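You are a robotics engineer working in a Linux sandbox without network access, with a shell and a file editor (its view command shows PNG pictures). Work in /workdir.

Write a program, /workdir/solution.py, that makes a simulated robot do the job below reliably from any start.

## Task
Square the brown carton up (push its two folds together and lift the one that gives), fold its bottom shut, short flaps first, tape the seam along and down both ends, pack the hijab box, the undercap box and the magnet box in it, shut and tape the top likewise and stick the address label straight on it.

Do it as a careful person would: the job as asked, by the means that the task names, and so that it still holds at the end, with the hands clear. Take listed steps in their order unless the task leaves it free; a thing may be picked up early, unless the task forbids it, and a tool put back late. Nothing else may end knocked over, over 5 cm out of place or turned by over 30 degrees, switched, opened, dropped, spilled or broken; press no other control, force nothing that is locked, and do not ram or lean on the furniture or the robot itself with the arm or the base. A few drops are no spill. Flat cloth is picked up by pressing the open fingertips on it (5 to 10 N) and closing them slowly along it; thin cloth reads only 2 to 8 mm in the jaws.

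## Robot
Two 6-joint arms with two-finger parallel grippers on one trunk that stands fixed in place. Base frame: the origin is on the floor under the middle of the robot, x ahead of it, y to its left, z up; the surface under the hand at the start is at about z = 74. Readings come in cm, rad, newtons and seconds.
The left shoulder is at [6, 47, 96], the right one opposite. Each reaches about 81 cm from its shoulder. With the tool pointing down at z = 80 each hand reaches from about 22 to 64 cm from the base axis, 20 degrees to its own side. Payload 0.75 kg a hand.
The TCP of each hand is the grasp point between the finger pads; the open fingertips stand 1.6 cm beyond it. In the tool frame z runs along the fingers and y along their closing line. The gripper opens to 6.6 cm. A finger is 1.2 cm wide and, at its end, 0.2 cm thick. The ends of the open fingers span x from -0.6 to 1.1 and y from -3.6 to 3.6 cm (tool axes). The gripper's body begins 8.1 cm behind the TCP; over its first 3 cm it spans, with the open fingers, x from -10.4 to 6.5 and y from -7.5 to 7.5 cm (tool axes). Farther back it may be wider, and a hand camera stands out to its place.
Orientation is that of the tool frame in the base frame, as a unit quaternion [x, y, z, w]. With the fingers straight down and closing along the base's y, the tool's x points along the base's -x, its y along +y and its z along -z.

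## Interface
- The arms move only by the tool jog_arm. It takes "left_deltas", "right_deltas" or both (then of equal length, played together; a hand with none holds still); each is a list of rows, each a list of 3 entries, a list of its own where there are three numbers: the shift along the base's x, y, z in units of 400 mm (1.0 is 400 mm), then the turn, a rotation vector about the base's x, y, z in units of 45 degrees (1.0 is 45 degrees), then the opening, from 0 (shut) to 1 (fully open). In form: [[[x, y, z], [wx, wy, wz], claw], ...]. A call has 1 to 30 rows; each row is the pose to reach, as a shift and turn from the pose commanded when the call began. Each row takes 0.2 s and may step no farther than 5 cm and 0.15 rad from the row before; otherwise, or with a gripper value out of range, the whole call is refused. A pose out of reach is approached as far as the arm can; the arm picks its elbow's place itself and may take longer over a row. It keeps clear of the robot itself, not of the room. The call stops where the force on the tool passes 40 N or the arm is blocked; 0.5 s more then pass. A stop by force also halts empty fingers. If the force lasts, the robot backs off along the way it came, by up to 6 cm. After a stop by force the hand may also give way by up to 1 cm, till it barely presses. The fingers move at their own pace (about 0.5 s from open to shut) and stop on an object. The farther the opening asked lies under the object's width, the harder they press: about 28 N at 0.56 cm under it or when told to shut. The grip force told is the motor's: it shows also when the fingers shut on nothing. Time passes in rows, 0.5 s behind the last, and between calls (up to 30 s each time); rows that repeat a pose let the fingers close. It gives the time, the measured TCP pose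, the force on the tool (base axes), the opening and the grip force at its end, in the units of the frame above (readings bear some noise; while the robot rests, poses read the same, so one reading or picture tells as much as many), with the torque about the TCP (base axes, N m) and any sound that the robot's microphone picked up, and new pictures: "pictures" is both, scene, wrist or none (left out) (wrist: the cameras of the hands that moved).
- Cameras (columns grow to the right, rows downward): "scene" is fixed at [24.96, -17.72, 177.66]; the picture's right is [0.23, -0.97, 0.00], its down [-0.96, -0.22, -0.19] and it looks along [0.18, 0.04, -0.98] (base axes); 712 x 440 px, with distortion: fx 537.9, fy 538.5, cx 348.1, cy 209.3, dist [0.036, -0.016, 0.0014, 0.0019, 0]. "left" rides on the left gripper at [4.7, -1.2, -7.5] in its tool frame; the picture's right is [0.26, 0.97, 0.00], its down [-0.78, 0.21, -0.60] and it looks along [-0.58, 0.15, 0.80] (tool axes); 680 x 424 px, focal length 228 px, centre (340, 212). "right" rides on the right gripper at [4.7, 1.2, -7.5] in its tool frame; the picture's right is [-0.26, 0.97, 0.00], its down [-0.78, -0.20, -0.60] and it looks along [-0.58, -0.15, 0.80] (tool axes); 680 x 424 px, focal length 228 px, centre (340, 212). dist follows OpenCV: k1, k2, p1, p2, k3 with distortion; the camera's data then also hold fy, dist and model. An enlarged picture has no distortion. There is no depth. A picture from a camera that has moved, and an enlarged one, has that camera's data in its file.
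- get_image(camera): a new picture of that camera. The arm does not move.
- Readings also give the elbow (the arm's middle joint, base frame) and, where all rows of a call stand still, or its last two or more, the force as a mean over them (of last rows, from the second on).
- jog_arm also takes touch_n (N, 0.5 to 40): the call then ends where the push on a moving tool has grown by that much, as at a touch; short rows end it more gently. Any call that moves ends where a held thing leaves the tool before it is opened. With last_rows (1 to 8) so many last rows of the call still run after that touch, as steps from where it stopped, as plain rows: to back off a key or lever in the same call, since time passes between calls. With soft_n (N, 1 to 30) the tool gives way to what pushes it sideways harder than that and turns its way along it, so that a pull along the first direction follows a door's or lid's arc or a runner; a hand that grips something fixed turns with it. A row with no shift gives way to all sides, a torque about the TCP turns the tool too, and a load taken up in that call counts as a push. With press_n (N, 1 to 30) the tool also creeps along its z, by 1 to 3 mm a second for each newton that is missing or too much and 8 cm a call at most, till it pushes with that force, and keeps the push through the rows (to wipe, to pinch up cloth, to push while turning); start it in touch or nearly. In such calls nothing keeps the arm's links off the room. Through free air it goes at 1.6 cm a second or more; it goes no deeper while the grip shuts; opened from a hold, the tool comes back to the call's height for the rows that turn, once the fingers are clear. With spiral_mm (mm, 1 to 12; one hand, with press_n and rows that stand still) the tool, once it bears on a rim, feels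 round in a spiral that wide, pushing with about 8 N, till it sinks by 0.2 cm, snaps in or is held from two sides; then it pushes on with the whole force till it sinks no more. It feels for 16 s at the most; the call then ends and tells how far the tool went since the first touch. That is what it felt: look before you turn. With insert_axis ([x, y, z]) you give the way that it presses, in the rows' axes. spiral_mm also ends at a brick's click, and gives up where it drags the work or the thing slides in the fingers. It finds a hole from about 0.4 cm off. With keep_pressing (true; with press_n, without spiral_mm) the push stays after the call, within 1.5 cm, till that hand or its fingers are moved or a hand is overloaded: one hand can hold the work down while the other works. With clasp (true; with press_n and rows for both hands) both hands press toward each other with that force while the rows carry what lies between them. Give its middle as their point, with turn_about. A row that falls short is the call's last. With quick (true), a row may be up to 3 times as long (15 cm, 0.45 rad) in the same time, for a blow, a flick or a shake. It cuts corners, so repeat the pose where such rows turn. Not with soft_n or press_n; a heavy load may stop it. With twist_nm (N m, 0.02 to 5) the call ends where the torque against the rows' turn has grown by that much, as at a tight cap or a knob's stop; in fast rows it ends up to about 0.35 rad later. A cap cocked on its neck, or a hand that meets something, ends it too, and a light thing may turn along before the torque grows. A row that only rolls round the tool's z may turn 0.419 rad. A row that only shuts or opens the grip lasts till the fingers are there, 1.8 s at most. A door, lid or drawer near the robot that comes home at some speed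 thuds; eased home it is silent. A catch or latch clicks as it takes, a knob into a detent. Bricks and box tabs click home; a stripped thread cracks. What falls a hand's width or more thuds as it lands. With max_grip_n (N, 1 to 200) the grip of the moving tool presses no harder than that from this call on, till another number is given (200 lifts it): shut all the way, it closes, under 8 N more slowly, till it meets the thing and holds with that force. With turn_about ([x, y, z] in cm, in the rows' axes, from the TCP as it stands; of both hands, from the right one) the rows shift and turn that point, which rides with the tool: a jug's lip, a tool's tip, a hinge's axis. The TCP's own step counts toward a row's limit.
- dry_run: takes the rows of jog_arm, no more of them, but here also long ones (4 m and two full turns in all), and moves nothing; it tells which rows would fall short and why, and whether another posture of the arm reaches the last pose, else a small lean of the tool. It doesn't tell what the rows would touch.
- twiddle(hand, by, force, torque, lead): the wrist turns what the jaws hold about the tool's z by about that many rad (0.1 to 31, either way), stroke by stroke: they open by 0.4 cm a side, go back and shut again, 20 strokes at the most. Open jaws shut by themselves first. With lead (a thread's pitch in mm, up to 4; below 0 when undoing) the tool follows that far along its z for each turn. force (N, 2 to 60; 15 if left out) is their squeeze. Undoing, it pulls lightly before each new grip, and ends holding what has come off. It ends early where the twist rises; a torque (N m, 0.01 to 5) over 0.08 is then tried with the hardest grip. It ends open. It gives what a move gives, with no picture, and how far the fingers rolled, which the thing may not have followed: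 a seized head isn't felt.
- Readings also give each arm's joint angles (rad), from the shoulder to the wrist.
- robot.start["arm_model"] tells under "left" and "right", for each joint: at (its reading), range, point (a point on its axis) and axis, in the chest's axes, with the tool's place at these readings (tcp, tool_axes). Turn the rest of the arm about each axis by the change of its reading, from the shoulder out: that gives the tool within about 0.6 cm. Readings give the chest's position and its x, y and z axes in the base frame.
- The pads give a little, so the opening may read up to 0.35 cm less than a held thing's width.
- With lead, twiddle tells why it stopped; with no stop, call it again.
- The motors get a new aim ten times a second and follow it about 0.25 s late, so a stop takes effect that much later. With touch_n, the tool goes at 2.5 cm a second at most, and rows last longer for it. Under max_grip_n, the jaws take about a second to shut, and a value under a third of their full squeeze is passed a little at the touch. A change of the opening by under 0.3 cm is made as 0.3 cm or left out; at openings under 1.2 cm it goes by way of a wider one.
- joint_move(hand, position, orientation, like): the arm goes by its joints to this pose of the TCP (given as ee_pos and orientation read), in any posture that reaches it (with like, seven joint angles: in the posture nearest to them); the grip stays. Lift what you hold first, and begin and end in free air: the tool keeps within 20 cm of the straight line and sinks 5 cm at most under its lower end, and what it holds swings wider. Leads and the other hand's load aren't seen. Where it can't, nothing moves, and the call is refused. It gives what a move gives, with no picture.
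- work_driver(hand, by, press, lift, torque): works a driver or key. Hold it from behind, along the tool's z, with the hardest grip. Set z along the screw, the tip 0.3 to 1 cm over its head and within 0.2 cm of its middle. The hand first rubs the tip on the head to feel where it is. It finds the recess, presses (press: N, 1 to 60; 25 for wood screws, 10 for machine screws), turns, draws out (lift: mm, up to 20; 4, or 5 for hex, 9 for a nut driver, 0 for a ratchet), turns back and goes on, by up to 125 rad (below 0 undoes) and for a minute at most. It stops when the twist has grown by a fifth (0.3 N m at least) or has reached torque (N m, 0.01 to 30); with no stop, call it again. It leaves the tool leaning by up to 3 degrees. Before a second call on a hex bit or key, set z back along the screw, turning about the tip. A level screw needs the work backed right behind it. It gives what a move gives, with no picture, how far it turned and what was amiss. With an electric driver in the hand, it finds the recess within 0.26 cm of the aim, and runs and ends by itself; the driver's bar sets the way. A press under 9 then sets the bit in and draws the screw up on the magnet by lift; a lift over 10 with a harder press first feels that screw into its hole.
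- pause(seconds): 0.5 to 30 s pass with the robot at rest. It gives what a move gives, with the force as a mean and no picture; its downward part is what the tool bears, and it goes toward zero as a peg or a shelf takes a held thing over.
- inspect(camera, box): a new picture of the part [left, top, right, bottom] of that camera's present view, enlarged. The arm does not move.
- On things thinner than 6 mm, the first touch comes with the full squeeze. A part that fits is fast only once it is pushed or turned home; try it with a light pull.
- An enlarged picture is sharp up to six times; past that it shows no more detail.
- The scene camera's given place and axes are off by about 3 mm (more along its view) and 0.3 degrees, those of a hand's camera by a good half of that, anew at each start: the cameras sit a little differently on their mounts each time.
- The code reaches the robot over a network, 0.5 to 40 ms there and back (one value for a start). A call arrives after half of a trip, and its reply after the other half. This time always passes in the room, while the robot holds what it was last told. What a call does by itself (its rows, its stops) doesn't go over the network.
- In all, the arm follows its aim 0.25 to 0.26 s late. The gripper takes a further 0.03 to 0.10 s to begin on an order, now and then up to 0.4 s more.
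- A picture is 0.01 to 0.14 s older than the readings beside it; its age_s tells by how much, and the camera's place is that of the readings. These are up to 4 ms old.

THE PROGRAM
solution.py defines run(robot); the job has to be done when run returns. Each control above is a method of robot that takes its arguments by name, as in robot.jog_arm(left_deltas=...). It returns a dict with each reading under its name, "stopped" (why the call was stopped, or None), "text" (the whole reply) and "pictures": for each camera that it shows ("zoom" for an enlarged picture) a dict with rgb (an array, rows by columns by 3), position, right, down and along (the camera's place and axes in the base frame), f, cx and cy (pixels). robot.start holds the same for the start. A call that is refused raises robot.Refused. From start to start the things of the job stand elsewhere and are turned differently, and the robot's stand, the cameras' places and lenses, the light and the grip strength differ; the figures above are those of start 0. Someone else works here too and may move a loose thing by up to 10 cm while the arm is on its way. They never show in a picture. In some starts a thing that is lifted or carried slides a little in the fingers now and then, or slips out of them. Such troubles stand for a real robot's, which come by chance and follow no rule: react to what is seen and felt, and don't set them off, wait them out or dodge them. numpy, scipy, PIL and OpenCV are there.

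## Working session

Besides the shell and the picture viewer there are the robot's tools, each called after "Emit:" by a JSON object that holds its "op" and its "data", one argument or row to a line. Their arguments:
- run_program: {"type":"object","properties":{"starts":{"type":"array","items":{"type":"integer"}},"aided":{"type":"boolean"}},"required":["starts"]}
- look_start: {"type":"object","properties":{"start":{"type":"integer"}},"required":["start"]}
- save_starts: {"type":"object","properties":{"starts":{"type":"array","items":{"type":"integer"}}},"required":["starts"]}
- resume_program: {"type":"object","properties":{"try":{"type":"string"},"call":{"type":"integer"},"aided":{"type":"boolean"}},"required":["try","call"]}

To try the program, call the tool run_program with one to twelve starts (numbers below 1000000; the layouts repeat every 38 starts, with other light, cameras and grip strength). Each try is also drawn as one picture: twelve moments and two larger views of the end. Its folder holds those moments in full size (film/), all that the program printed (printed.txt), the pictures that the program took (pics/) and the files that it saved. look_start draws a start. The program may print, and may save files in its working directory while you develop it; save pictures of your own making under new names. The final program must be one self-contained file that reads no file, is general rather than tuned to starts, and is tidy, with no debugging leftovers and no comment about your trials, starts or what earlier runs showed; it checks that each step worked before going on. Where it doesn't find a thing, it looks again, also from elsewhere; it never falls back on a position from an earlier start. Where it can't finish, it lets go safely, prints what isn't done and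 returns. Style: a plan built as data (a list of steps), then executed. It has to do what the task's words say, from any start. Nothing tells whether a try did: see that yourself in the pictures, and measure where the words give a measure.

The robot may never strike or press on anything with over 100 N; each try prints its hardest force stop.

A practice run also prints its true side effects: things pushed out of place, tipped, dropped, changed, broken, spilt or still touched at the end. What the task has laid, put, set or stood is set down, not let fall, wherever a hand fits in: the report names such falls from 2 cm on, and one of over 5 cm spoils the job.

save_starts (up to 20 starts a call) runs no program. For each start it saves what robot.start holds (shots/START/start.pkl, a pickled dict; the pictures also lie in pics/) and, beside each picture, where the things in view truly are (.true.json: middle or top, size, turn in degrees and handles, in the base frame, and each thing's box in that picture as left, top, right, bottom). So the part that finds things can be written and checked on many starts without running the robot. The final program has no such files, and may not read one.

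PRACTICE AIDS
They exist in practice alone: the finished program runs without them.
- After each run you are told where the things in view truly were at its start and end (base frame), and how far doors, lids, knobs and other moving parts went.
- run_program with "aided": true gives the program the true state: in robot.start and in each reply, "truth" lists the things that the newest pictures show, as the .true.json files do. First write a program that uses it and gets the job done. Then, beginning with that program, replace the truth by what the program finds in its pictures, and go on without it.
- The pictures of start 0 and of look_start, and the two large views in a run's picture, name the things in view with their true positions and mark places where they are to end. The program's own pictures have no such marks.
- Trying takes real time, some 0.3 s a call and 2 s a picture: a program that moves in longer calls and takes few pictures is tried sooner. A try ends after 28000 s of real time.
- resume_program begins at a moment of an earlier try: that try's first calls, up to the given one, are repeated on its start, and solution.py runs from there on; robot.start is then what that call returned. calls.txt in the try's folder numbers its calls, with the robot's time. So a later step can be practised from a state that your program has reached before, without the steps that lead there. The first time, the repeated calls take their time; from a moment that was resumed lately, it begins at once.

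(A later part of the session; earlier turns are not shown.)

View /workdir/v/a.png

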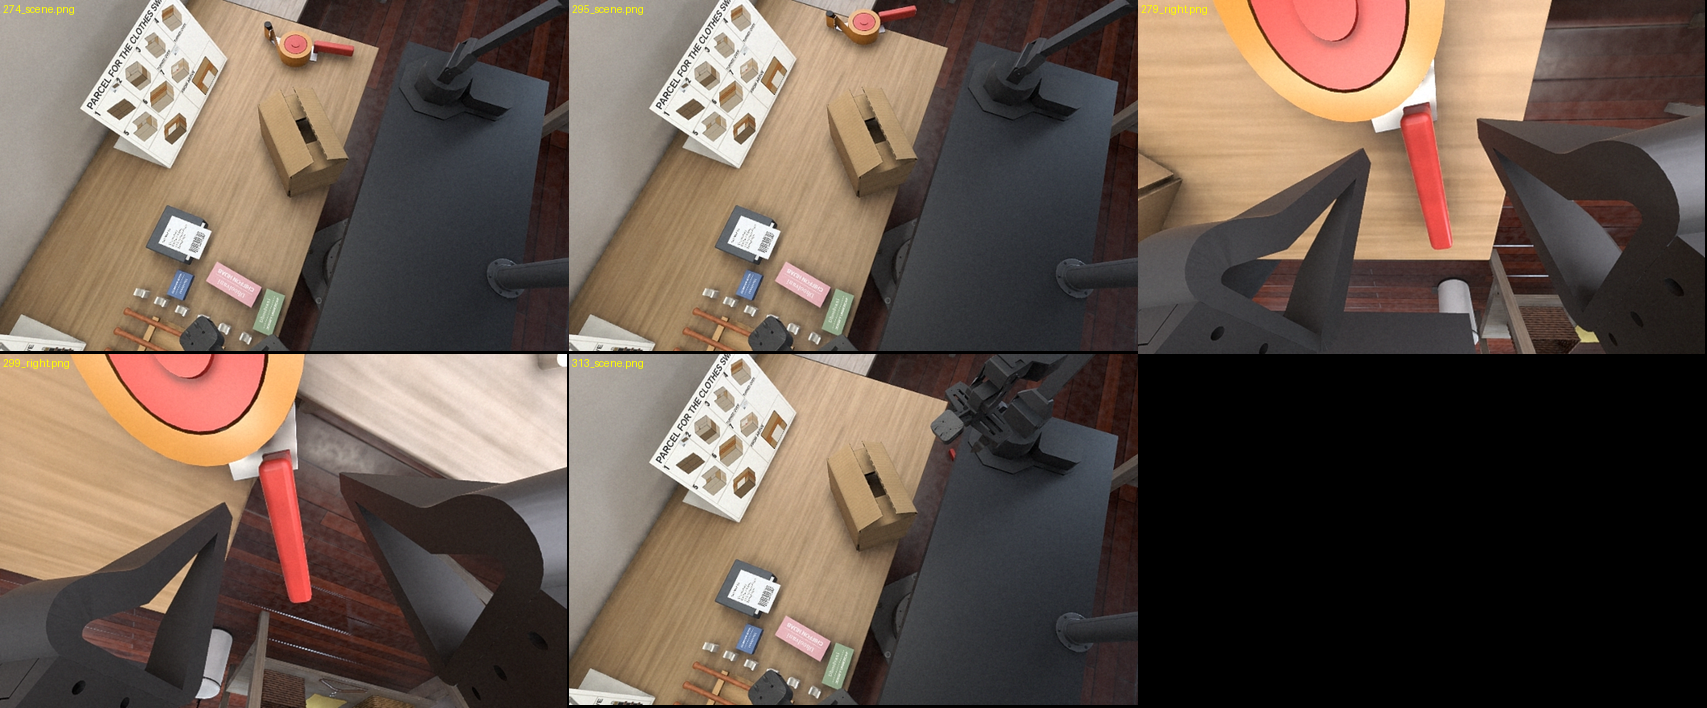

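```bash
cd /workdir; wc -l src/*; cat src/60_tape.py
```

```text
   119 src/10_geometry.py
   479 src/20_arms.py
   259 src/30_sight.py
   173 src/35_things.py
   294 src/40_job.py
   497 src/50_carton.py
   329 src/60_tape.py
   150 src/70_parking.py
   179 src/75_boxes.py
   126 src/80_label.py
    78 src/90_plan.py
  2683 total
# --------------------------------------------------------------------------------------------
# Taping
# --------------------------------------------------------------------------------------------

# The right hand's pose in the gun's axes as it takes the handle. Friction alone does not keep the
# heavy head up, so the gun is let tip between the fingers until its handle rests against the hand.
GUN_GRASP = Pose(vec(-3.4, -1.8, 2.3), lean(X, 7, 180))
GUN_HOLD = Pose(vec(-3.95, -1.8, 1.75), lean(X, 49, 180))
GUN_TOE = vec(16, 0, 0)
LOOSE_GRIP, FULL_GRIP = 10, 200
GUN_WEIGHT = 4.5
GUN_EXTENT = np.array([(along, across, up) for up in (0, 2 * GUN_MIDDLE) for along, across in
                       ((-15.5, -1.8), (-9, -1.8), (0, 5), (8, 5.5), (16, 0), (16, -6.5), (8, -6.5))])
ROLLER_RADIUS = 1.2
TAPE_WIDTH, TAIL = 4.8, 5.0

# The degrees by which the handle has twisted for each cm that it has forced the fingers apart.
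PRYING = 35


def taping_place(job):
    return Place(max(37.0, job.room.edge + 7), -15.5, -47)


def tipping_path(place, slid=ZERO):
    """The right hand's way from the lying gun's handle up, with the gun's head left on the table.

    The gun is turned a little about the handle if the wrist needs that.
    """
    def path(twist):
        handle, axes = place.world(GUN_GRASP.p + slid), turn(Z, twist) @ place.axes
        spoke = GUN_GRASP.p + slid - GUN_TOE
        return [Pose(handle + axes @ (turn(Y, angle) @ spoke - spoke),
                     axes @ turn(Y, -min(13, angle / 2)) @ GUN_GRASP.R) for angle in range(0, 43, 7)]

    return max(map(path, (0, 3.5, -3.5, 7, -7)), key=lambda poses: min(0.0, best_posture('right', poses)[1]))


def holds_gun(job):
    return 1.5 < job.right.opening < 4.0


def note_gun_hold(job, hold):
    job.gun_hold = hold
    roller, centre, extent = ((points - hold.p) @ hold.R for points in
                              (GUN_ROLLER, vec(2, 0, GUN_MIDDLE), GUN_EXTENT))
    job.right.carry(roller, GUN_WEIGHT, centre, extent)


def gun_sits_well(job, slide=1.3, swing=9):
    """Looks how the gun sits between the fingers. Tells whether it can be worked with like that."""
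    hold = job.seen_hold(job.right, GUN_HOLD, lying_gun(), DEEP_RED, 4.5, 45) or job.gun_hold
    log('   gun hold', hold is not job.gun_hold, rnd(hold.p - GUN_HOLD.p), rnd(np.degrees(rotvec(hold.R @ GUN_HOLD.R.T))[1]), job.right.opening)
    note_gun_hold(job, hold)
    return (holds_gun(job) and norm(hold.p - GUN_HOLD.p) < slide
            and norm(rotvec(hold.R @ GUN_HOLD.R.T)) < math.radians(swing))


def take_gun(job):
    body, arm = job.body, job.right
    for _ in range(5):
        find_gun(job)
        path = tipping_path(job.gun)
        body.reach(arm, moved(path[0], 14 * Z)._replace(grip=0.9), *path)
        body.shift(arm, -7 * Z)
        body.settle(arm)
        seen = fit_gun(job.wrist_view(arm), job.gun, 2, 6)
        if seen and seen.near(job.gun, 1.5, 5, 360):
            body.go(arm, path[0], speed=1.5)
            body.settle(arm)
            body.go(arm, Pose(grip=0), hold=14, max_grip_n=LOOSE_GRIP)
            note_gun_hold(job, GUN_HOLD)
            job.gun_home = job.gun_home or job.gun
            body.go(arm, *path, speed=1, hold=3, may_stop=True)
            body.go(arm, Pose(), hold=3, max_grip_n=FULL_GRIP)
            if gun_sits_well(job):
                body.shift(arm, 9 * Z - 6 * X, speed=2)
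                return
            lay_gun_down(job, job.gun)
        else:
            body.shift(arm, 10 * Z)
    raise Trouble('the tape gun does not come up')


def lay_gun_down(job, place):
    """Sets the gun's head on the table, lets it swing flat between the fingers and lets go."""
    body, arm = job.body, job.right
    path = tipping_path(place, job.gun_hold.p - GUN_HOLD.p)[::-1]
    body.go(arm, *path[:3], speed=1, may_stop=True)
    body.go(arm, *path[3:], speed=1, may_stop=True, max_grip_n=LOOSE_GRIP)
    arm.empty()
    job.gun, job.gun_hold = place, None
    body.go(arm, arm.pose, Pose(grip=0.9), hold=2, max_grip_n=FULL_GRIP)
    body.go(arm, moved(arm.goal, -8 * arm.goal.R[:, 2]), moved(arm.goal, 20 * Z))


def put_gun_back(job):
    """Lays the gun down where it was taken from."""
    body, arm, path = job.body, job.right, tipping_path(job.gun_home)[::-1]
    body.reach(arm, moved(path[0], 9 * Z - 6 * X), *path)
    gun_sits_well(job)
    body.go(arm, moved(path[0], 2 * Z), speed=2)
    body.settle(arm)
    lay_gun_down(job, job.gun_home)


def tidy_gun_away(job):
    """Sees to it that the gun lies where it was taken from."""
    for _ in range(3):
        find_gun(job)
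        if job.gun.near(job.gun_home, 3, 15, 360):
            job.gun_home = None
            return
        take_gun(job)
        put_gun_back(job)
    raise Trouble('the tape gun is not back in its place')


class Roller:
    """The gun's roller, feeling its way over the carton.

    Points are in the carton's axes, from the middle of its top.
    """

    def __init__(self, job):
        self.job, self.arm, self.place, self.top = job, job.right, job.carton, job.rim + 0.2
        self.handle, self.twist, self.sense, self.cuts = self.arm.opening, 0.0, 1, 0
        self.take_face(X, 4.5)

    def take_face(self, normal, force):
        """Sets the face to roll on next, and the force to do that with."""
        self.normal, self.wanted, self.push, self.lead = normal, force, force - 1, ZERO

    def pose(self, tilt, point, push=ZERO):
        """The pose that puts the roller at a point, with the gun upright and its top tilted ahead."""
        place = self.place
        axes = turn(place.u, 2) @ turn(place.n, -tilt) @ np.column_stack([-Z, place.u, -place.n])
        return self.arm.at(place.world(point + self.top * Z), axes @ self.job.gun_hold.R, 0,
                           place.axes @ push)

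    def force(self):
        return self.arm.force(free=self.place.n) @ self.place.axes

    def note_twist(self):
        """Follows the handle as the load twists it between the fingers. The first wall twists it ahead."""
        pried = PRYING * max(0.0, self.arm.opening - self.handle)
        if self.normal[0] < 1 and pried < 1.2:
            self.sense = -1
        self.arm.point = turn(self.job.gun_hold.R[2], self.sense * pried - self.twist) @ self.arm.point
        self.twist = self.sense * pried

    def at(self):
        return self.place.local(self.arm.place()) - self.top * Z

    def learn(self, error):
        """Notes that the roller is farther than it was taken to be by that much."""
        self.arm.point = self.arm.point + self.place.axes @ error @ self.arm.pose.R

    def go(self, tilt, point, push=ZERO):
        self.job.body.go(self.arm, self.pose(tilt, point + self.lead, push), speed=1.2, spin=0.06)
        self.cuts += self.job.body.heard.count('snap')
        if not holds_gun(self.job):
            raise Trouble('the tape gun has slipped out of the fingers')
        self.note_twist()
        return point - self.at()

    def hover(self, tilt, point):
        """Comes to a point in the air, against the pull of the tape."""
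        for _ in range(4):
            off = self.go(tilt, point)
            self.lead = np.clip(self.lead + 0.8 * off, -2.5, 2.5)
            if norm(off) < 0.5:
                return

    def sight(self):
        """Learns how far aside the roller is from the tape that runs to it, as the scene camera shows it."""
        along, across, up = self.at()
        guess = self.place.shifted(along, across)
        band = plate(vec(-ROLLER_RADIUS, -TAPE_WIDTH / 2, self.top + up),
                     vec(-ROLLER_RADIUS, TAPE_WIDTH / 2, self.top + up), vec(4.7, 0, 3))
        rims = [band[[0, 1]], band[[1, 2]], band[[3, 0]]]
        seen, score = Edges(self.job.zoom(guess.at(2, 0, self.top), 9)).fit(rims, guess, 3, 3)
        log('   sight score', round(score, 2), rnd(guess.local(seen.at())), round(seen.yaw - guess.yaw, 1))
        if score > 0.4:
            self.learn(guess.local(seen.at()) * Y)

    def press(self, tilt, point):
        """Rolls to a point on the face, and presses on it as hard as the fingers allow.

        The roller is steered toward the near side only: the other way, the gun would fold between the fingers.
        """
        normal, ahead, cuts = self.normal, np.cross(self.normal, Y), self.cuts
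        self.lead = self.lead - (self.lead @ normal) * normal
        for _ in range(5):
            off, force = self.go(tilt, point, -self.push * normal), self.force() @ normal
            deep, give = off @ normal, self.arm.give(self.place.axes @ normal)
            self.lead = np.clip(self.lead + 0.6 * (off - deep * normal), -2.5, (2.5, self.lead[1], 2.5))
            self.lead -= min(0.0, self.lead @ ahead) * ahead
            bears = force > 0.45 * self.wanted or self.twist * normal[0] > 1
            if self.cuts > cuts:
                return
            if not bears:
                self.learn(0.6 * normal)
                continue
            missing = min(self.wanted - force, (6 - abs(self.twist)) / 2)
            self.learn(np.clip(deep, -0.6, 0.6) * normal)
            self.push = float(np.clip(self.push + missing - np.clip(deep, -0.6, 0.6) / give,
                                      0.7 * self.wanted, 1.5 * self.wanted))
            if missing < 0.25 * self.wanted and norm(off) < 1.2:
                return
        if not bears:
            raise Trouble('the tape gun does not bear on the carton')
        if norm(off) > 2.5:
            raise Trouble('the tape gun is caught on the carton')


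def easiest(hand, options):
    """The first of these paths that an arm follows easily, or else the easiest."""
    return max(options, key=lambda path: min(0.05, best_posture(hand, path)[1]))


def holding_paths(place, top):
    """The left hand's ways onto both long flaps near their end, and from there onto the far one."""
    def path(first, second):
        both, far = place.at(-6.5, 0, top), place.at(-3, 5.9, top)
        ahead, aside = lean(place.u, first), lean(heading(place.yaw - 55), second)
        return [tip_at(both + 12 * Z - 3 * place.u, ahead, 1), tip_at(both, ahead, 1),
                tip_at(both + 5 * Z - 3 * place.u, ahead, 0),
                tip_at(far + 5 * Z - 6 * place.u + 2 * place.n, aside, 0), tip_at(far, aside, 0)]

    return easiest('left', [path(*tilts) for tilts in ((45, 50), (30, 35), (30, 25), (20, 20))])


def press_down(job, arm, pose, force):
    job.body.go(arm, moved(pose, 1.5 * Z)._replace(push=-4 * Z), speed=1.5)
    job.body.go(arm, pose._replace(push=-force * Z), speed=1)


def run_tape(job):
    """Holds the long flaps shut and draws one strip up one end, along the seam and down the other."""
    body, left, right, roller = job.body, job.left, job.right, Roller(job)
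    holding, out = holding_paths(job.carton, roller.top), END + ROLLER_RADIUS
    body.reach(left, *holding)
    confirm_carton(job)
    body.go(left, moved(holding[1], 7.5 * Z))
    body.settle(left)
    press_down(job, left, holding[1], 10)
    body.reach(right, *(roller.pose(tilt, vec(along, 0, up)) for tilt, along, up in (
        (-32, out + 3, 5), (-32, out, -TAIL), (3, 8, 1.2), (3, -9, 1.2), (56, -out, 1.2), (32, -out, -TAIL))))
    if not gun_sits_well(job, 2.2, 14):
        raise Trouble('the tape gun has slid in the fingers')
    roller.hover(-32, vec(out + 3, 0, 1))
    roller.sight()
    roller.hover(-32, vec(out + 2.2, 0, -TAIL))
    for up in (-TAIL, -3.2, -1.4):
        roller.press(-32, vec(out, 0, up))
    roller.take_face(Z, 7.5)
    roller.go(-28, vec(out + 0.3, 0.3, 2.6))
    roller.hover(0, vec(END - 3, 0.6, 2.6))
    for along, across in ((END - 3, 0.6), (5.5, 0.3), (2.8, 0.1)):
        roller.press(3, vec(along, across, ROLLER_RADIUS))
    body.go(left, moved(holding[1], Z)._replace(push=ZERO), *holding[2:4], moved(holding[4], 3 * Z))
    body.settle(left)
    press_down(job, left, holding[4], 10)
    for along in np.linspace(0, 2.2 - END, 4):
        roller.press(3, vec(along, along / 30, ROLLER_RADIUS))
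    roller.take_face(-X, 4.8)
    roller.go(10, vec(1.2 - END, 0, 2.8))
    roller.go(50, vec(-out - 0.8, 0, 2))
    roller.hover(56, vec(-out - 0.9, 0, -2.1))
    cuts = roller.cuts
    for tilt, up in ((56, -2.1), (54, -3.3), (46, -4.2), (39, -4.8), (33, -5.4), (28, -6)):
        roller.press(tilt, vec(-out, 0, up))
        if roller.cuts > cuts:
            break
    roller.go(tilt, vec(-out - 2.5, 0, up))
    body.shift(right, 14 * Z, speed=2)
    body.go(left, moved(holding[4], Z)._replace(push=ZERO), moved(holding[3], 4 * Z))
    job.stand_clear(arms=[left])
    job.flaps = SHUT


def taped_share(view, place, line, beside):
    """The share of a line along which tape is seen, as far as beside to either side of it."""
    def colours(across):
        points = place.world(line + across * Y)
        return np.stack([view.sample(view.log[..., channel], points) for channel in range(3)], axis=1)

    def covered(side):
        middle, bare = colours(side * beside), colours(side * 5.5)
        return (np.linalg.norm(middle - bare, axis=1) > 0.08) & (middle[:, 0] > bare[:, 0] - 0.3)

    log('   tape', [''.join('.#'[int(c)] for c in covered(side)) for side in (1, -1)])
    return min(covered(side).mean() for side in (1, -1))


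def tape_down_ends(job):
    """Looks at both end walls with the hands' cameras. Tells whether tape runs down them."""
    place = job.carton

    def looking(side):
        ways = [heading(bearing(side * place.u) + swing) for swing in (0, 20, -20, 40, -40)]
        return easiest('left' if side > 0 else 'right', [
            [tip_at(place.at(-side * END, 0, job.rim + 5) - 7 * way, lean(way, 30), 1)] for way in ways])[0]

    job.body.travel([each_side(job, looking)])
    job.body.settle(job.left, job.right)
    return all(taped_share(job.wrist_view(arm), place,
                           np.linspace((along, 0, job.rim - 1.2), (along, 0, job.rim - 4), 10), 0) > 0.65
               for arm, along in ((job.left, -END), (job.right, END)))


def is_taped(job):
    find_carton(job)
    seam = np.linspace((1 - END, 0, job.rim + 0.2), (END - 1, 0, job.rim + 0.2), 22)
    view = job.zoom(job.carton.at(up=job.rim), 15)
    return taped_share(view, job.carton, seam, 0.8) > 0.9 and tape_down_ends(job)


def tape_seam(job):
    if job.flaps == SHUT and is_taped(job):
        return
    job.flaps = AJAR
    shift_carton(job, taping_place(job), 1.5, 3)
    take_gun(job)
    run_tape(job)
    put_gun_back(job)
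    if not is_taped(job):
        raise Trouble('the tape does not cover the seam and both ends')
```

```bash
cd /workdir; cat src/10_geometry.py src/30_sight.py src/35_things.py
```

```text
"""Makes up a carton, packs three boxes in it, tapes it shut and labels it.

The job is the list PLAN at the end of this file. Lengths are in cm, forces in newtons, and
angles in degrees except for joint angles. Everything is in the robot's base frame.
"""
import copy
import itertools
import math
import re
from collections import namedtuple
from functools import partial

import cv2
import numpy as np
from scipy import ndimage, spatial
from scipy.spatial.transform import Rotation

# --------------------------------------------------------------------------------------------
# Geometry
# --------------------------------------------------------------------------------------------

X, Y, Z = np.eye(3)
ZERO = np.zeros(3)
TABLE = 74.0


class Trouble(Exception):
    """A step did not go as planned."""


def vec(*values):
    return np.array(values, float)


def norm(v):
    return float(np.linalg.norm(v))


def unit(v):
    return np.asarray(v, float) / norm(v)


def sin_cos(degrees):
    return math.sin(math.radians(degrees)), math.cos(math.radians(degrees))


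def heading(degrees):
    sin, cos = sin_cos(degrees)
    return vec(cos, sin, 0)


def bearing(v):
    return math.degrees(math.atan2(v[1], v[0]))


def wrap(angle, period=360):
    return (angle + period / 2) % period - period / 2


def matrix(rotation_vector):
    return Rotation.from_rotvec(rotation_vector).as_matrix()


def rotvec(R):
    return Rotation.from_matrix(R).as_rotvec()


def turn(axis, degrees):
    return matrix(unit(axis) * math.radians(degrees))


def lean(direction, tilt, roll=0):
    """Tool axes with the fingers tilted from straight down toward a level direction.

    Without roll the fingers close across that direction and the camera hangs below them.
    """
    sin, cos = sin_cos(tilt)
    z, y = sin * direction - cos * Z, np.cross(Z, direction)
    return np.column_stack([np.cross(y, z), y, z]) @ turn(Z, roll)


class Place(namedtuple('Place', 'x y yaw')):
    """Where a thing stands on the table. Its length lies along u, and n points across it."""

    @property
    def u(self):
        return heading(self.yaw)

    @property
    def n(self):
        return heading(self.yaw + 90)

    @property
    def axes(self):
        return np.column_stack([self.u, self.n, Z])

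    def at(self, along=0.0, across=0.0, up=0.0):
        return vec(self.x, self.y, TABLE) + self.axes @ (along, across, up)

    def world(self, points):
        return self.at() + np.asarray(points) @ self.axes.T

    def local(self, points):
        return (np.asarray(points) - self.at()) @ self.axes

    def shifted(self, along=0.0, across=0.0):
        return Place(*self.at(along, across)[:2], self.yaw)

    def both_ways(self):
        return [self, self._replace(yaw=wrap(self.yaw + 180))]

    def toward(self, other, share):
        return Place(*(a + (b - a) * share for a, b in zip(self, other)))

    def near(self, other, distance, angle, period=180):
        return (norm(self.at() - other.at()) <= distance
                and abs(wrap(self.yaw - other.yaw, period)) <= angle)


# --------------------------------------------------------------------------------------------
# Pictures
# --------------------------------------------------------------------------------------------

# A tint is (log red/green, log blue/green). Pictures are balanced to give wood and card this one.
WOOD_TINT = vec(0.20, -0.29)

# Hue is the bearing of the tint, depth its length, and light the log brightness over the wood's.
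# Pale colours burn out to white in a bright picture.
Colour = namedtuple('Colour', 'hue spread depth light pale', defaults=(False,))
WOOD = Colour(-55, 20, (0.17, 0.75), (-1.0, 0.5))
BARE_TABLE = Colour(-55, 17, (0.17, 0.56), (-0.75, 0.45))
PINK = Colour(0, 27, (0.11, 0.70), (-1.2, 1.0), pale=True)
GREEN = Colour(-118, 35, (0.09, 0.70), (-1.0, 0.8))
BLUE = Colour(122, 35, (0.15, 1.00), (-1.0, 0.8))
RED = Colour(-3, 22, (0.33, 2.50), (-0.9, 0.8))
DEEP_RED = Colour(-7, 18, (0.55, 2.50), (-2.4, 0.8))
GREY = Colour(0, 360, (-1.0, 0.19), (-3.0, 0.3))
WHITE = Colour(0, 360, (-1.0, 0.16), (0.27, 2.0))

EDGE_BINS = 16


def between(values, low, high, soft):
    """1 well inside the range, 0 well outside it, and a ramp of that width at its ends."""
    return np.clip(np.minimum(values - low, high - values) / soft + 0.5, 0, 1)


class View:
    """A picture together with its camera, whose given place is corrected by a shift and a twist."""

    def __init__(self, picture, shift=ZERO, twist=ZERO, balance=None):
        self.eye = vec(*picture['position']) + shift
        self.axes = np.array([picture[axis] for axis in ('right', 'down', 'along')]) @ matrix(twist).T
        self.focal = vec(picture['f'], picture.get('fy') or picture['f'])
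        self.centre = vec(picture['cx'], picture['cy'])
        self.lens = picture.get('dist')
        self.rgb = np.asarray(picture['rgb'])
        self.size = vec(*self.rgb.shape[1::-1])
        self.log = np.log(cv2.GaussianBlur(self.rgb.astype(np.float32), (0, 0), 0.8) + 4)
        tint = self.log[..., [0, 2]] - self.log[..., 1:2]
        light = self.log.mean(axis=2)
        self.balance = balance or self._wood(tint, light)
        tint = tint + (WOOD_TINT - self.balance[0]).astype(np.float32)
        self.hue = np.degrees(np.arctan2(tint[..., 1], tint[..., 0]))
        self.depth = np.hypot(tint[..., 0], tint[..., 1])
        self.light = light - self.balance[1]

    @staticmethod
    def _wood(tint, light):
        wood = (np.abs(tint - WOOD_TINT).max(axis=2) < 0.17) & (light > 4.2)
        if wood.mean() < 0.03:
            return WOOD_TINT, 4.9
        return np.median(tint[wood], axis=0), float(np.median(light[wood]))

    def seen_from(self, origin, axes):
        """The same view in other axes, which have that origin on the table under the robot."""
        view = copy.copy(self)
        view.eye, view.axes = (self.eye - origin) @ axes + TABLE * Z, self.axes @ axes
        return view

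    def project(self, points):
        seen = (np.asarray(points) - self.eye) @ self.axes.T
        depth = np.maximum(seen[..., 2], 1e-3)
        x, y = seen[..., 0] / depth, seen[..., 1] / depth
        if self.lens is not None:
            k1, k2, p1, p2, k3 = self.lens
            r2 = np.minimum(x * x + y * y, 1.5)
            gain = 1 + r2 * (k1 + r2 * (k2 + r2 * k3))
            x, y = (x * gain + 2 * p1 * x * y + p2 * (r2 + 2 * x * x),
                    y * gain + 2 * p2 * x * y + p1 * (r2 + 2 * y * y))
        return np.stack([x, y], axis=-1) * self.focal + self.centre

    def scale(self, point):
        """Pixels to the cm at a point."""
        return self.focal[0] / max((point - self.eye) @ self.axes[2], 3.0)

    def inside(self, pixels):
        return ((pixels >= 0) & (pixels <= self.size - 1)).all(axis=-1)

    def sample(self, image, points, outside=0.0):
        pixels = self.project(points)
        values = ndimage.map_coordinates(image, [pixels[..., 1], pixels[..., 0]], order=1)
        return np.where(self.inside(pixels), values, outside)

    def likeness(self, colour):
        """How well each pixel has that colour, from 0 to 1."""
        like = (between(wrap(self.hue - colour.hue), -colour.spread, colour.spread, 10)
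                * between(self.depth, *colour.depth, 0.05)
                * between(self.light, *colour.light, 0.12))
        if colour.pale:
            red, green, blue = np.moveaxis(np.exp(self.log) - 4, 2, 0)
            burnt = between(red, 247, 300, 6) * between(blue - green, -22, 30, 8)
            like = np.maximum(like, burnt)
        return like.astype(np.float32)

    def robot(self):
        """The dark grey pixels, which may be the robot hiding something."""
        return ((self.light < -0.4) & (self.depth < 0.2) | (self.light < -1.3)).astype(np.float32)

    def share(self, colour, points):
        """The share of these points that show that colour, of those that can be seen.

        Also gives the share that can be seen.
        """
        seen = self.sample(self.robot(), points, outside=1.0) < 0.3
        like = self.sample(self.likeness(colour), points) > 0.5
        return (like & seen).sum() / max(seen.sum(), 1), seen.mean()


def grid(along, across, up, step=0.5):
    """Points that fill a level rectangle."""
    a, b = np.meshgrid(*(np.linspace(low, high, 1 + max(1, round((high - low) / step)))
                         for low, high in (along, across)), indexing='ij')
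    return np.stack([a, b, np.full(a.shape, float(up))], axis=-1)


def plate(start, end, reach):
    """The four corners of a face that reaches out from the line between two points."""
    return np.array([start, end, np.add(end, reach), np.add(start, reach)], float)


def slab(along, across, up):
    return plate((along[0], across[0], up), (along[1], across[0], up), (across[1] - across[0]) * Y)


def sides(face, drop):
    return [plate(a, b, -drop * Z) for a, b in zip(face, np.roll(face, -1, axis=0))]


def cuboid(size, foot=0.0):
    length, width, height = size
    top = slab((-length / 2, length / 2), (-width / 2, width / 2), foot + height)
    return [top] + sides(top, height)


def ring(centre, radius):
    return np.array([centre + radius * heading(angle) for angle in range(0, 360, 15)])


def hidden(points, eye, faces):
    """Which points lie behind one of the four-cornered faces."""
    rays = eye - points
    rays = rays / np.linalg.norm(rays, axis=-1, keepdims=True)
    behind = np.zeros(points.shape[:-1], bool)
    for face in faces:
        if len(face) == 4:
            a, b = face[1] - face[0], face[3] - face[0]
            a, b, across = np.linalg.inv(np.column_stack([a, b, unit(np.cross(a, b))]))
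            way = (face[0] - points) @ across / (rays @ across + 1e-9)
            hit = points + way[..., None] * rays - face[0]
            behind |= (way > 0.5) & (np.abs(hit @ a - 0.5) < 0.5) & (np.abs(hit @ b - 0.5) < 0.5)
    return behind


def outline(faces, eye, count=320):
    """Points along the edges of the faces that the eye sees, and the edges' directions there."""
    edges = [(a, b) for face in faces for a, b in zip(face, np.roll(face, -1, axis=0))]
    edges = list({tuple(np.round(a + b, 1)): (a, b) for a, b in edges if norm(b - a) > 0}.values())
    step = sum(norm(b - a) for a, b in edges) / count
    points, directions = [], []
    for a, b in edges:
        number = max(1, round(norm(b - a) / step))
        points += [a + (b - a) * (i + 0.5) / number for i in range(number)]
        directions += [unit(b - a)] * number
    points, directions = np.array(points), np.array(directions)
    seen = ~hidden(points, eye, faces)
    return points[seen], directions[seen]


class Edges:
    """The edges in a view, sorted by direction, for fitting shapes to them.

    With a colour, only the rim of what has that colour counts.
    """

    def __init__(self, view, colour=None):
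        self.view = view
        image, level = (view.likeness(colour)[..., None], 0.05) if colour else (view.log, 0.012)
        gy, gx = (ndimage.gaussian_filter(image, (1, 1, 0), order=order)
                  for order in ((1, 0, 0), (0, 1, 0)))
        xx, xy, yy = (cv2.GaussianBlur((a * b).mean(axis=2), (0, 0), 1.0)
                      for a, b in ((gx, gx), (gx, gy), (gy, gy)))
        maps = []
        for index in range(EDGE_BINS):
            sin, cos = sin_cos(index * 180 / EDGE_BINS)
            along = np.maximum(cos * cos * xx + 2 * sin * cos * xy + sin * sin * yy, 0)
            strength = np.maximum(np.sqrt(np.maximum(xx + yy - along, 0)) - 2 * np.sqrt(along), 0)
            maps.append(strength / (strength + level))
        self.maps = {0: np.array(maps)}

    def without_robot(self):
        self.maps = {0: self.maps[0] * (1 - cv2.dilate(self.view.robot(), np.ones((7, 7))))}
        return self

    def _widened(self, pixels):
        if pixels not in self.maps:
            kernel = np.ones((2 * pixels + 1,) * 2, np.uint8)
            self.maps[pixels] = np.array([
                cv2.GaussianBlur(cv2.dilate(image, kernel), (0, 0), pixels / 2)
                for image in self.maps[0]])
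        return self.maps[pixels]

    def _strengths(self, points, directions, shifts, slack):
        way = self.view.project(points + 0.1 * directions) - self.view.project(points)
        bins = np.round(np.arctan2(way[:, 1], way[:, 0]) / np.pi * EDGE_BINS).astype(int)
        pixels = np.round(self.view.project(points + shifts[:, None])).astype(int)
        inside = self.view.inside(pixels)
        pixels[~inside] = 0
        return self._widened(slack)[bins % EDGE_BINS, pixels[..., 1], pixels[..., 0]] * inside

    def match(self, points, directions, shifts=ZERO[None], slack=0):
        """The mean edge strength along an outline, for each of its shifts."""
        return self._strengths(points, directions, shifts, slack).mean(axis=1)

    def score(self, faces, place, slack=1):
        points, directions = outline(faces, place.local(self.view.eye))
        return float(self.match(place.world(points), directions @ place.axes.T, slack=slack)[0])

    def evidence(self, faces, place):
        """The length of the edges that a shape explains, less that of those it claims in vain."""
        points, directions = outline(faces, place.local(self.view.eye), 1200)
        points, scale = place.world(points), self.view.scale(place.at())
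        found = self._strengths(points, directions @ place.axes.T, ZERO[None], round(0.15 * scale))[0]
        pixels = self.view.project(points)
        neighbours = spatial.cKDTree(pixels).query_ball_point(pixels, 0.5 * scale, return_length=True)
        return float(((found - 0.35) * self.view.inside(pixels) / neighbours).sum())

    def _search(self, faces, guess, reach, swing, step, keep):
        points, directions = outline(faces, guess.local(self.view.eye), 160 if keep > 1 else 400)
        turn_step = math.degrees(step / np.hypot(points[:, 0], points[:, 1]).max())
        offsets, turns = (np.arange(-round(span / each), round(span / each) + 1) * each
                          for span, each in ((reach, step), (swing, turn_step)))
        shifts = np.array([(a, b, 0) for a in offsets for b in offsets])
        slack = int(0.55 * step * self.view.scale(guess.at()))
        places = [guess._replace(yaw=guess.yaw + angle) for angle in turns]
        scores = np.array([self.match(p.world(points), directions @ p.axes.T, shifts, slack)
                           for p in places]).reshape(len(turns), len(offsets), len(offsets))
        peaks = np.argwhere(scores == ndimage.maximum_filter(scores, 3))
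        peaks = sorted(map(tuple, peaks), key=lambda peak: -scores[peak])[:keep]
        return [Place(guess.x + offsets[a], guess.y + offsets[b], places[t].yaw)
                for t, a, b in peaks], turn_step

    def fit(self, faces, guess, reach, swing):
        """The best place for a shape within reach of a guess, and how well it fits there."""
        first = max(0.4, reach / 22)
        places, first_turn = self._search(faces, guess, reach, swing, first, keep=6)
        found = []
        for place in places:
            step, turn_step = first, first_turn
            while step > 0.07:
                (place,), turn_step = self._search(faces, place, 1.2 * step,
                                                   1.2 * turn_step * (swing > 0), step / 2.5, 1)
                step /= 2.5
            found.append((self.score(faces, place), place))
        score, place = max(found)
        return place, score


# --------------------------------------------------------------------------------------------
# The things of the job
# --------------------------------------------------------------------------------------------

Box = namedtuple('Box', 'name size colour')
HIJAB = Box('hijab box', (13.5, 5.5, 3.8), PINK)
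UNDERCAP = Box('undercap box', (10.0, 5.0, 3.4), GREEN)
MAGNET = Box('magnet box', (6.5, 4.5, 2.6), BLUE)
BOXES = (HIJAB, UNDERCAP, MAGNET)

LABEL_SIZE = (11.4, 7.6)
FEEDER_HEIGHT = 7.5

# The carton's place is the middle of the wall that it lies on, or else of its footprint.
LENGTH, WIDTH, HEIGHT, FLAP = 22.0, 15.0, 10.1, 7.6
END, SIDE = 11.3, 7.7
TUBE = HEIGHT / 2 + FLAP
BANDS = ((-TUBE, -HEIGHT / 2), (-HEIGHT / 2, HEIGHT / 2), (HEIGHT / 2, TUBE))

# The height of the long flaps' hinges as the carton stands on its open top flaps or on its bottom.
BOTTOM_UP, UPRIGHT = 17.65, 10.45

# How far each upper flap is folded in from upright, and how far the walls are out of square.
Flaps = namedtuple('Flaps', 'near right far left shear', defaults=(0,))
OPEN, SHORT_FOLDED = Flaps(0, 0, 0, 0), Flaps(0, 85, 0, 85)
AJAR, SHUT = Flaps(50, 85, 50, 85), Flaps(90, 90, 90, 90)

# The tape gun lies on its side, its length along u.
GUN_MIDDLE = 2.9
GUN_ROLL = vec(3.9, 0.7, 0)
GUN_ROLLER = vec(14.2, -5.0, GUN_MIDDLE)


def flat_carton():
    folds = (-LENGTH / 2, WIDTH - LENGTH / 2, LENGTH / 2 + WIDTH)
    return [slab(along, across, 0.9 + 0.2 * (along[0] > 0))
            for along in zip(folds, folds[1:]) for across in BANDS]


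def lying_carton(angle):
    """The carton on a long wall, with its short walls raised by that angle."""
    sin, cos = sin_cos(angle)
    side = (WIDTH + 0.2) * vec(cos, 0, sin)
    left, right = vec(0.1 - END, 0, 0.2), vec(END - 0.1, 0, 0.2)
    folds = (left, right, right + side, left + side, left)
    return [plate(a + low * Y, b + low * Y, (high - low) * Y)
            for a, b in zip(folds, folds[1:]) for low, high in BANDS]


def standing_carton(rim, flaps):
    sin, cos = sin_cos(flaps.shear)
    hinges = slab((-END, END), (-SIDE, SIDE), rim) @ np.array([X, vec(sin, cos, 0), Z])
    faces = sides(hinges, HEIGHT)
    if rim == BOTTOM_UP:
        faces += sides(hinges - HEIGHT * Z, FLAP)
    if flaps == SHUT:
        return faces + [hinges]
    for a, b, angle, drop in zip(hinges, np.roll(hinges, -1, axis=0), flaps, (0, 0.35, 0, 0.35)):
        (sin, cos), slot = sin_cos(angle), 0.5 * unit(b - a)
        if not drop or min(flaps.near, flaps.far) < 80:
            reach = FLAP * (sin * np.cross(Z, unit(b - a)) + cos * Z)
            faces.append(plate(a + slot - drop * Z, b - slot - drop * Z, reach))
    return faces


def lying_gun():
    """The outline of the gun's red parts, the handle and the hub."""
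    handle = slab((-15.3, -2.3), (-2.9, -0.7), GUN_MIDDLE + 0.9)
    return [handle, ring(GUN_ROLL + (GUN_MIDDLE + 2.6) * Z, 3.6)]


def label_face(up):
    length, width = LABEL_SIZE
    return [slab((-length / 2, length / 2), (-width / 2, width / 2), up)]


def blobs(view, colour, up, area, region=((20, 78), (-72, 55))):
    """The places of the largest patches of a colour at a height, of about that area or less."""
    points = grid(*region, TABLE + up)
    mask = ndimage.binary_closing(view.sample(view.likeness(colour), points) > 0.5, iterations=2)
    labels, count = ndimage.label(ndimage.binary_opening(mask, iterations=2))
    patches = [points[labels == index + 1][:, :2] for index in range(count)]
    patches = [p for p in patches if 0.25 * area < len(p) / 4 < 3.2 * area]
    return [Place(*p.mean(axis=0), bearing(np.linalg.eigh(np.cov(p.T))[1][:, 1]))
            for p in sorted(patches, key=len, reverse=True)[:4]]


def box_top(box, foot=0.0):
    length, width, height = box.size
    return grid((0.4 - length / 2, length / 2 - 0.4), (0.4 - width / 2, width / 2 - 0.4),
                foot + height, 0.3)


def fit_box(view, box, guess, reach, swing, foot=0.0):
    """The place of a box near a guess and how sure that is, or None if it is not there."""
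    place, score = Edges(view, box.colour).fit(cuboid(box.size, foot), guess, reach, swing)
    like, seen = view.share(box.colour, place.world(box_top(box, foot)))
    return (place, score * like) if like > 0.7 and seen > 0.25 and score > 0.25 else None


def spot_box(view, box):
    length, width, height = box.size
    fits = [fit_box(view, box, guess, 3, 90)
            for guess in blobs(view, box.colour, height, length * width, ((22, 70), (-45, 48)))]
    fits = [fit for fit in fits if fit]
    return max(fits, key=lambda fit: fit[1])[0] if fits else None


def fit_flat_carton(view, guess, reach, swing):
    place, score = Edges(view).fit(flat_carton(), guess, reach, swing)
    return place if score > 0.38 else None


def fit_lying_carton(view, guess, reach, angles):
    """The place of the lying carton and the angle of its short walls, or None."""
    edges, angle, place = Edges(view), angles[len(angles) // 2], guess
    for _ in range(3):
        place, _ = edges.fit(lying_carton(angle), place, reach, 3 * reach)
        options = [(place.shifted(share * WIDTH * (sin_cos(angle)[1] - sin_cos(other)[1])), other)
                   for other in angles for share in (0, 0.5, 1)]
        place, angle = max(options, key=lambda option: edges.evidence(lying_carton(option[1]), option[0]))
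        reach = 1
    return (place, angle) if edges.evidence(lying_carton(angle), place) > 18 else None


def fit_standing_carton(view, rim, guess, expected, reach):
    """The place of the standing carton and the angles of its flaps, or None."""
    edges = Edges(view)

    def merit(flaps, place):
        surprise = sum(min(abs(a - b) / 10, 4) for a, b in zip(flaps[:4], expected))
        return edges.evidence(standing_carton(rim, flaps), place) - surprise

    def fit(flaps, place, reach):
        place, _ = edges.fit(standing_carton(rim, flaps), place, reach, 2.5 * reach)
        return merit(flaps, place), place, flaps

    loose = rim == BOTTOM_UP and expected.left < 45
    _, place, flaps = max(fit(expected._replace(shear=shear), guess, reach)
                          for shear in ((-24, -16, -8, 0, 8, 16, 24) if loose else (0,)))
    for name in () if expected == SHUT else ('near', 'far', 'right', 'left'):
        options = [flaps] + [flaps._replace(**{name: angle}) for angle in range(-90, 91, 6)]
        flaps = max(options, key=lambda option: merit(option, place))
    evidence, place, flaps = fit(flaps, place, 1)
    return (place, flaps) if evidence > 26 else None


def fit_gun(view, guess, reach, swing):
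    place, score = Edges(view, RED).fit(lying_gun(), guess, reach, swing)
    return place if score > 0.38 else None


def spot_gun(view):
    """The gun wherever it lies on the robot's right, and whichever way it is turned."""
    edges = Edges(view, RED)
    fits = [edges.fit(lying_gun(), patch, 11, 180)
            for patch in blobs(view, RED, 2 * GUN_MIDDLE, 40, ((22, 72), (-78, 5)))]
    place, score = max(fits, key=lambda fit: fit[1], default=(None, 0))
    return place._replace(yaw=wrap(place.yaw)) if score > 0.5 else None


def spot_label(view):
    """The label on its dark feeder. u points from the label's free end into the feeder."""
    fits = []
    for guess in blobs(view, WHITE, FEEDER_HEIGHT, np.prod(LABEL_SIZE), ((42, 80), (-5, 45))):
        place, score = Edges(view, WHITE).fit(label_face(FEEDER_HEIGHT), guess, 3, 90)
        for end in place.both_ways():
            rim = np.vstack([grid((-2, 8), across, FEEDER_HEIGHT).reshape(-1, 3)
                             for across in ((-5.6, -4.6), (4.6, 5.6))])
            dark = (view.sample(view.likeness(GREY), end.world(rim)) > 0.5).mean()
            if score > 0.5 and dark > 0.6 and abs(end.yaw) < 90:
                fits.append((score * dark, end))
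    return max(fits)[1] if fits else None
```

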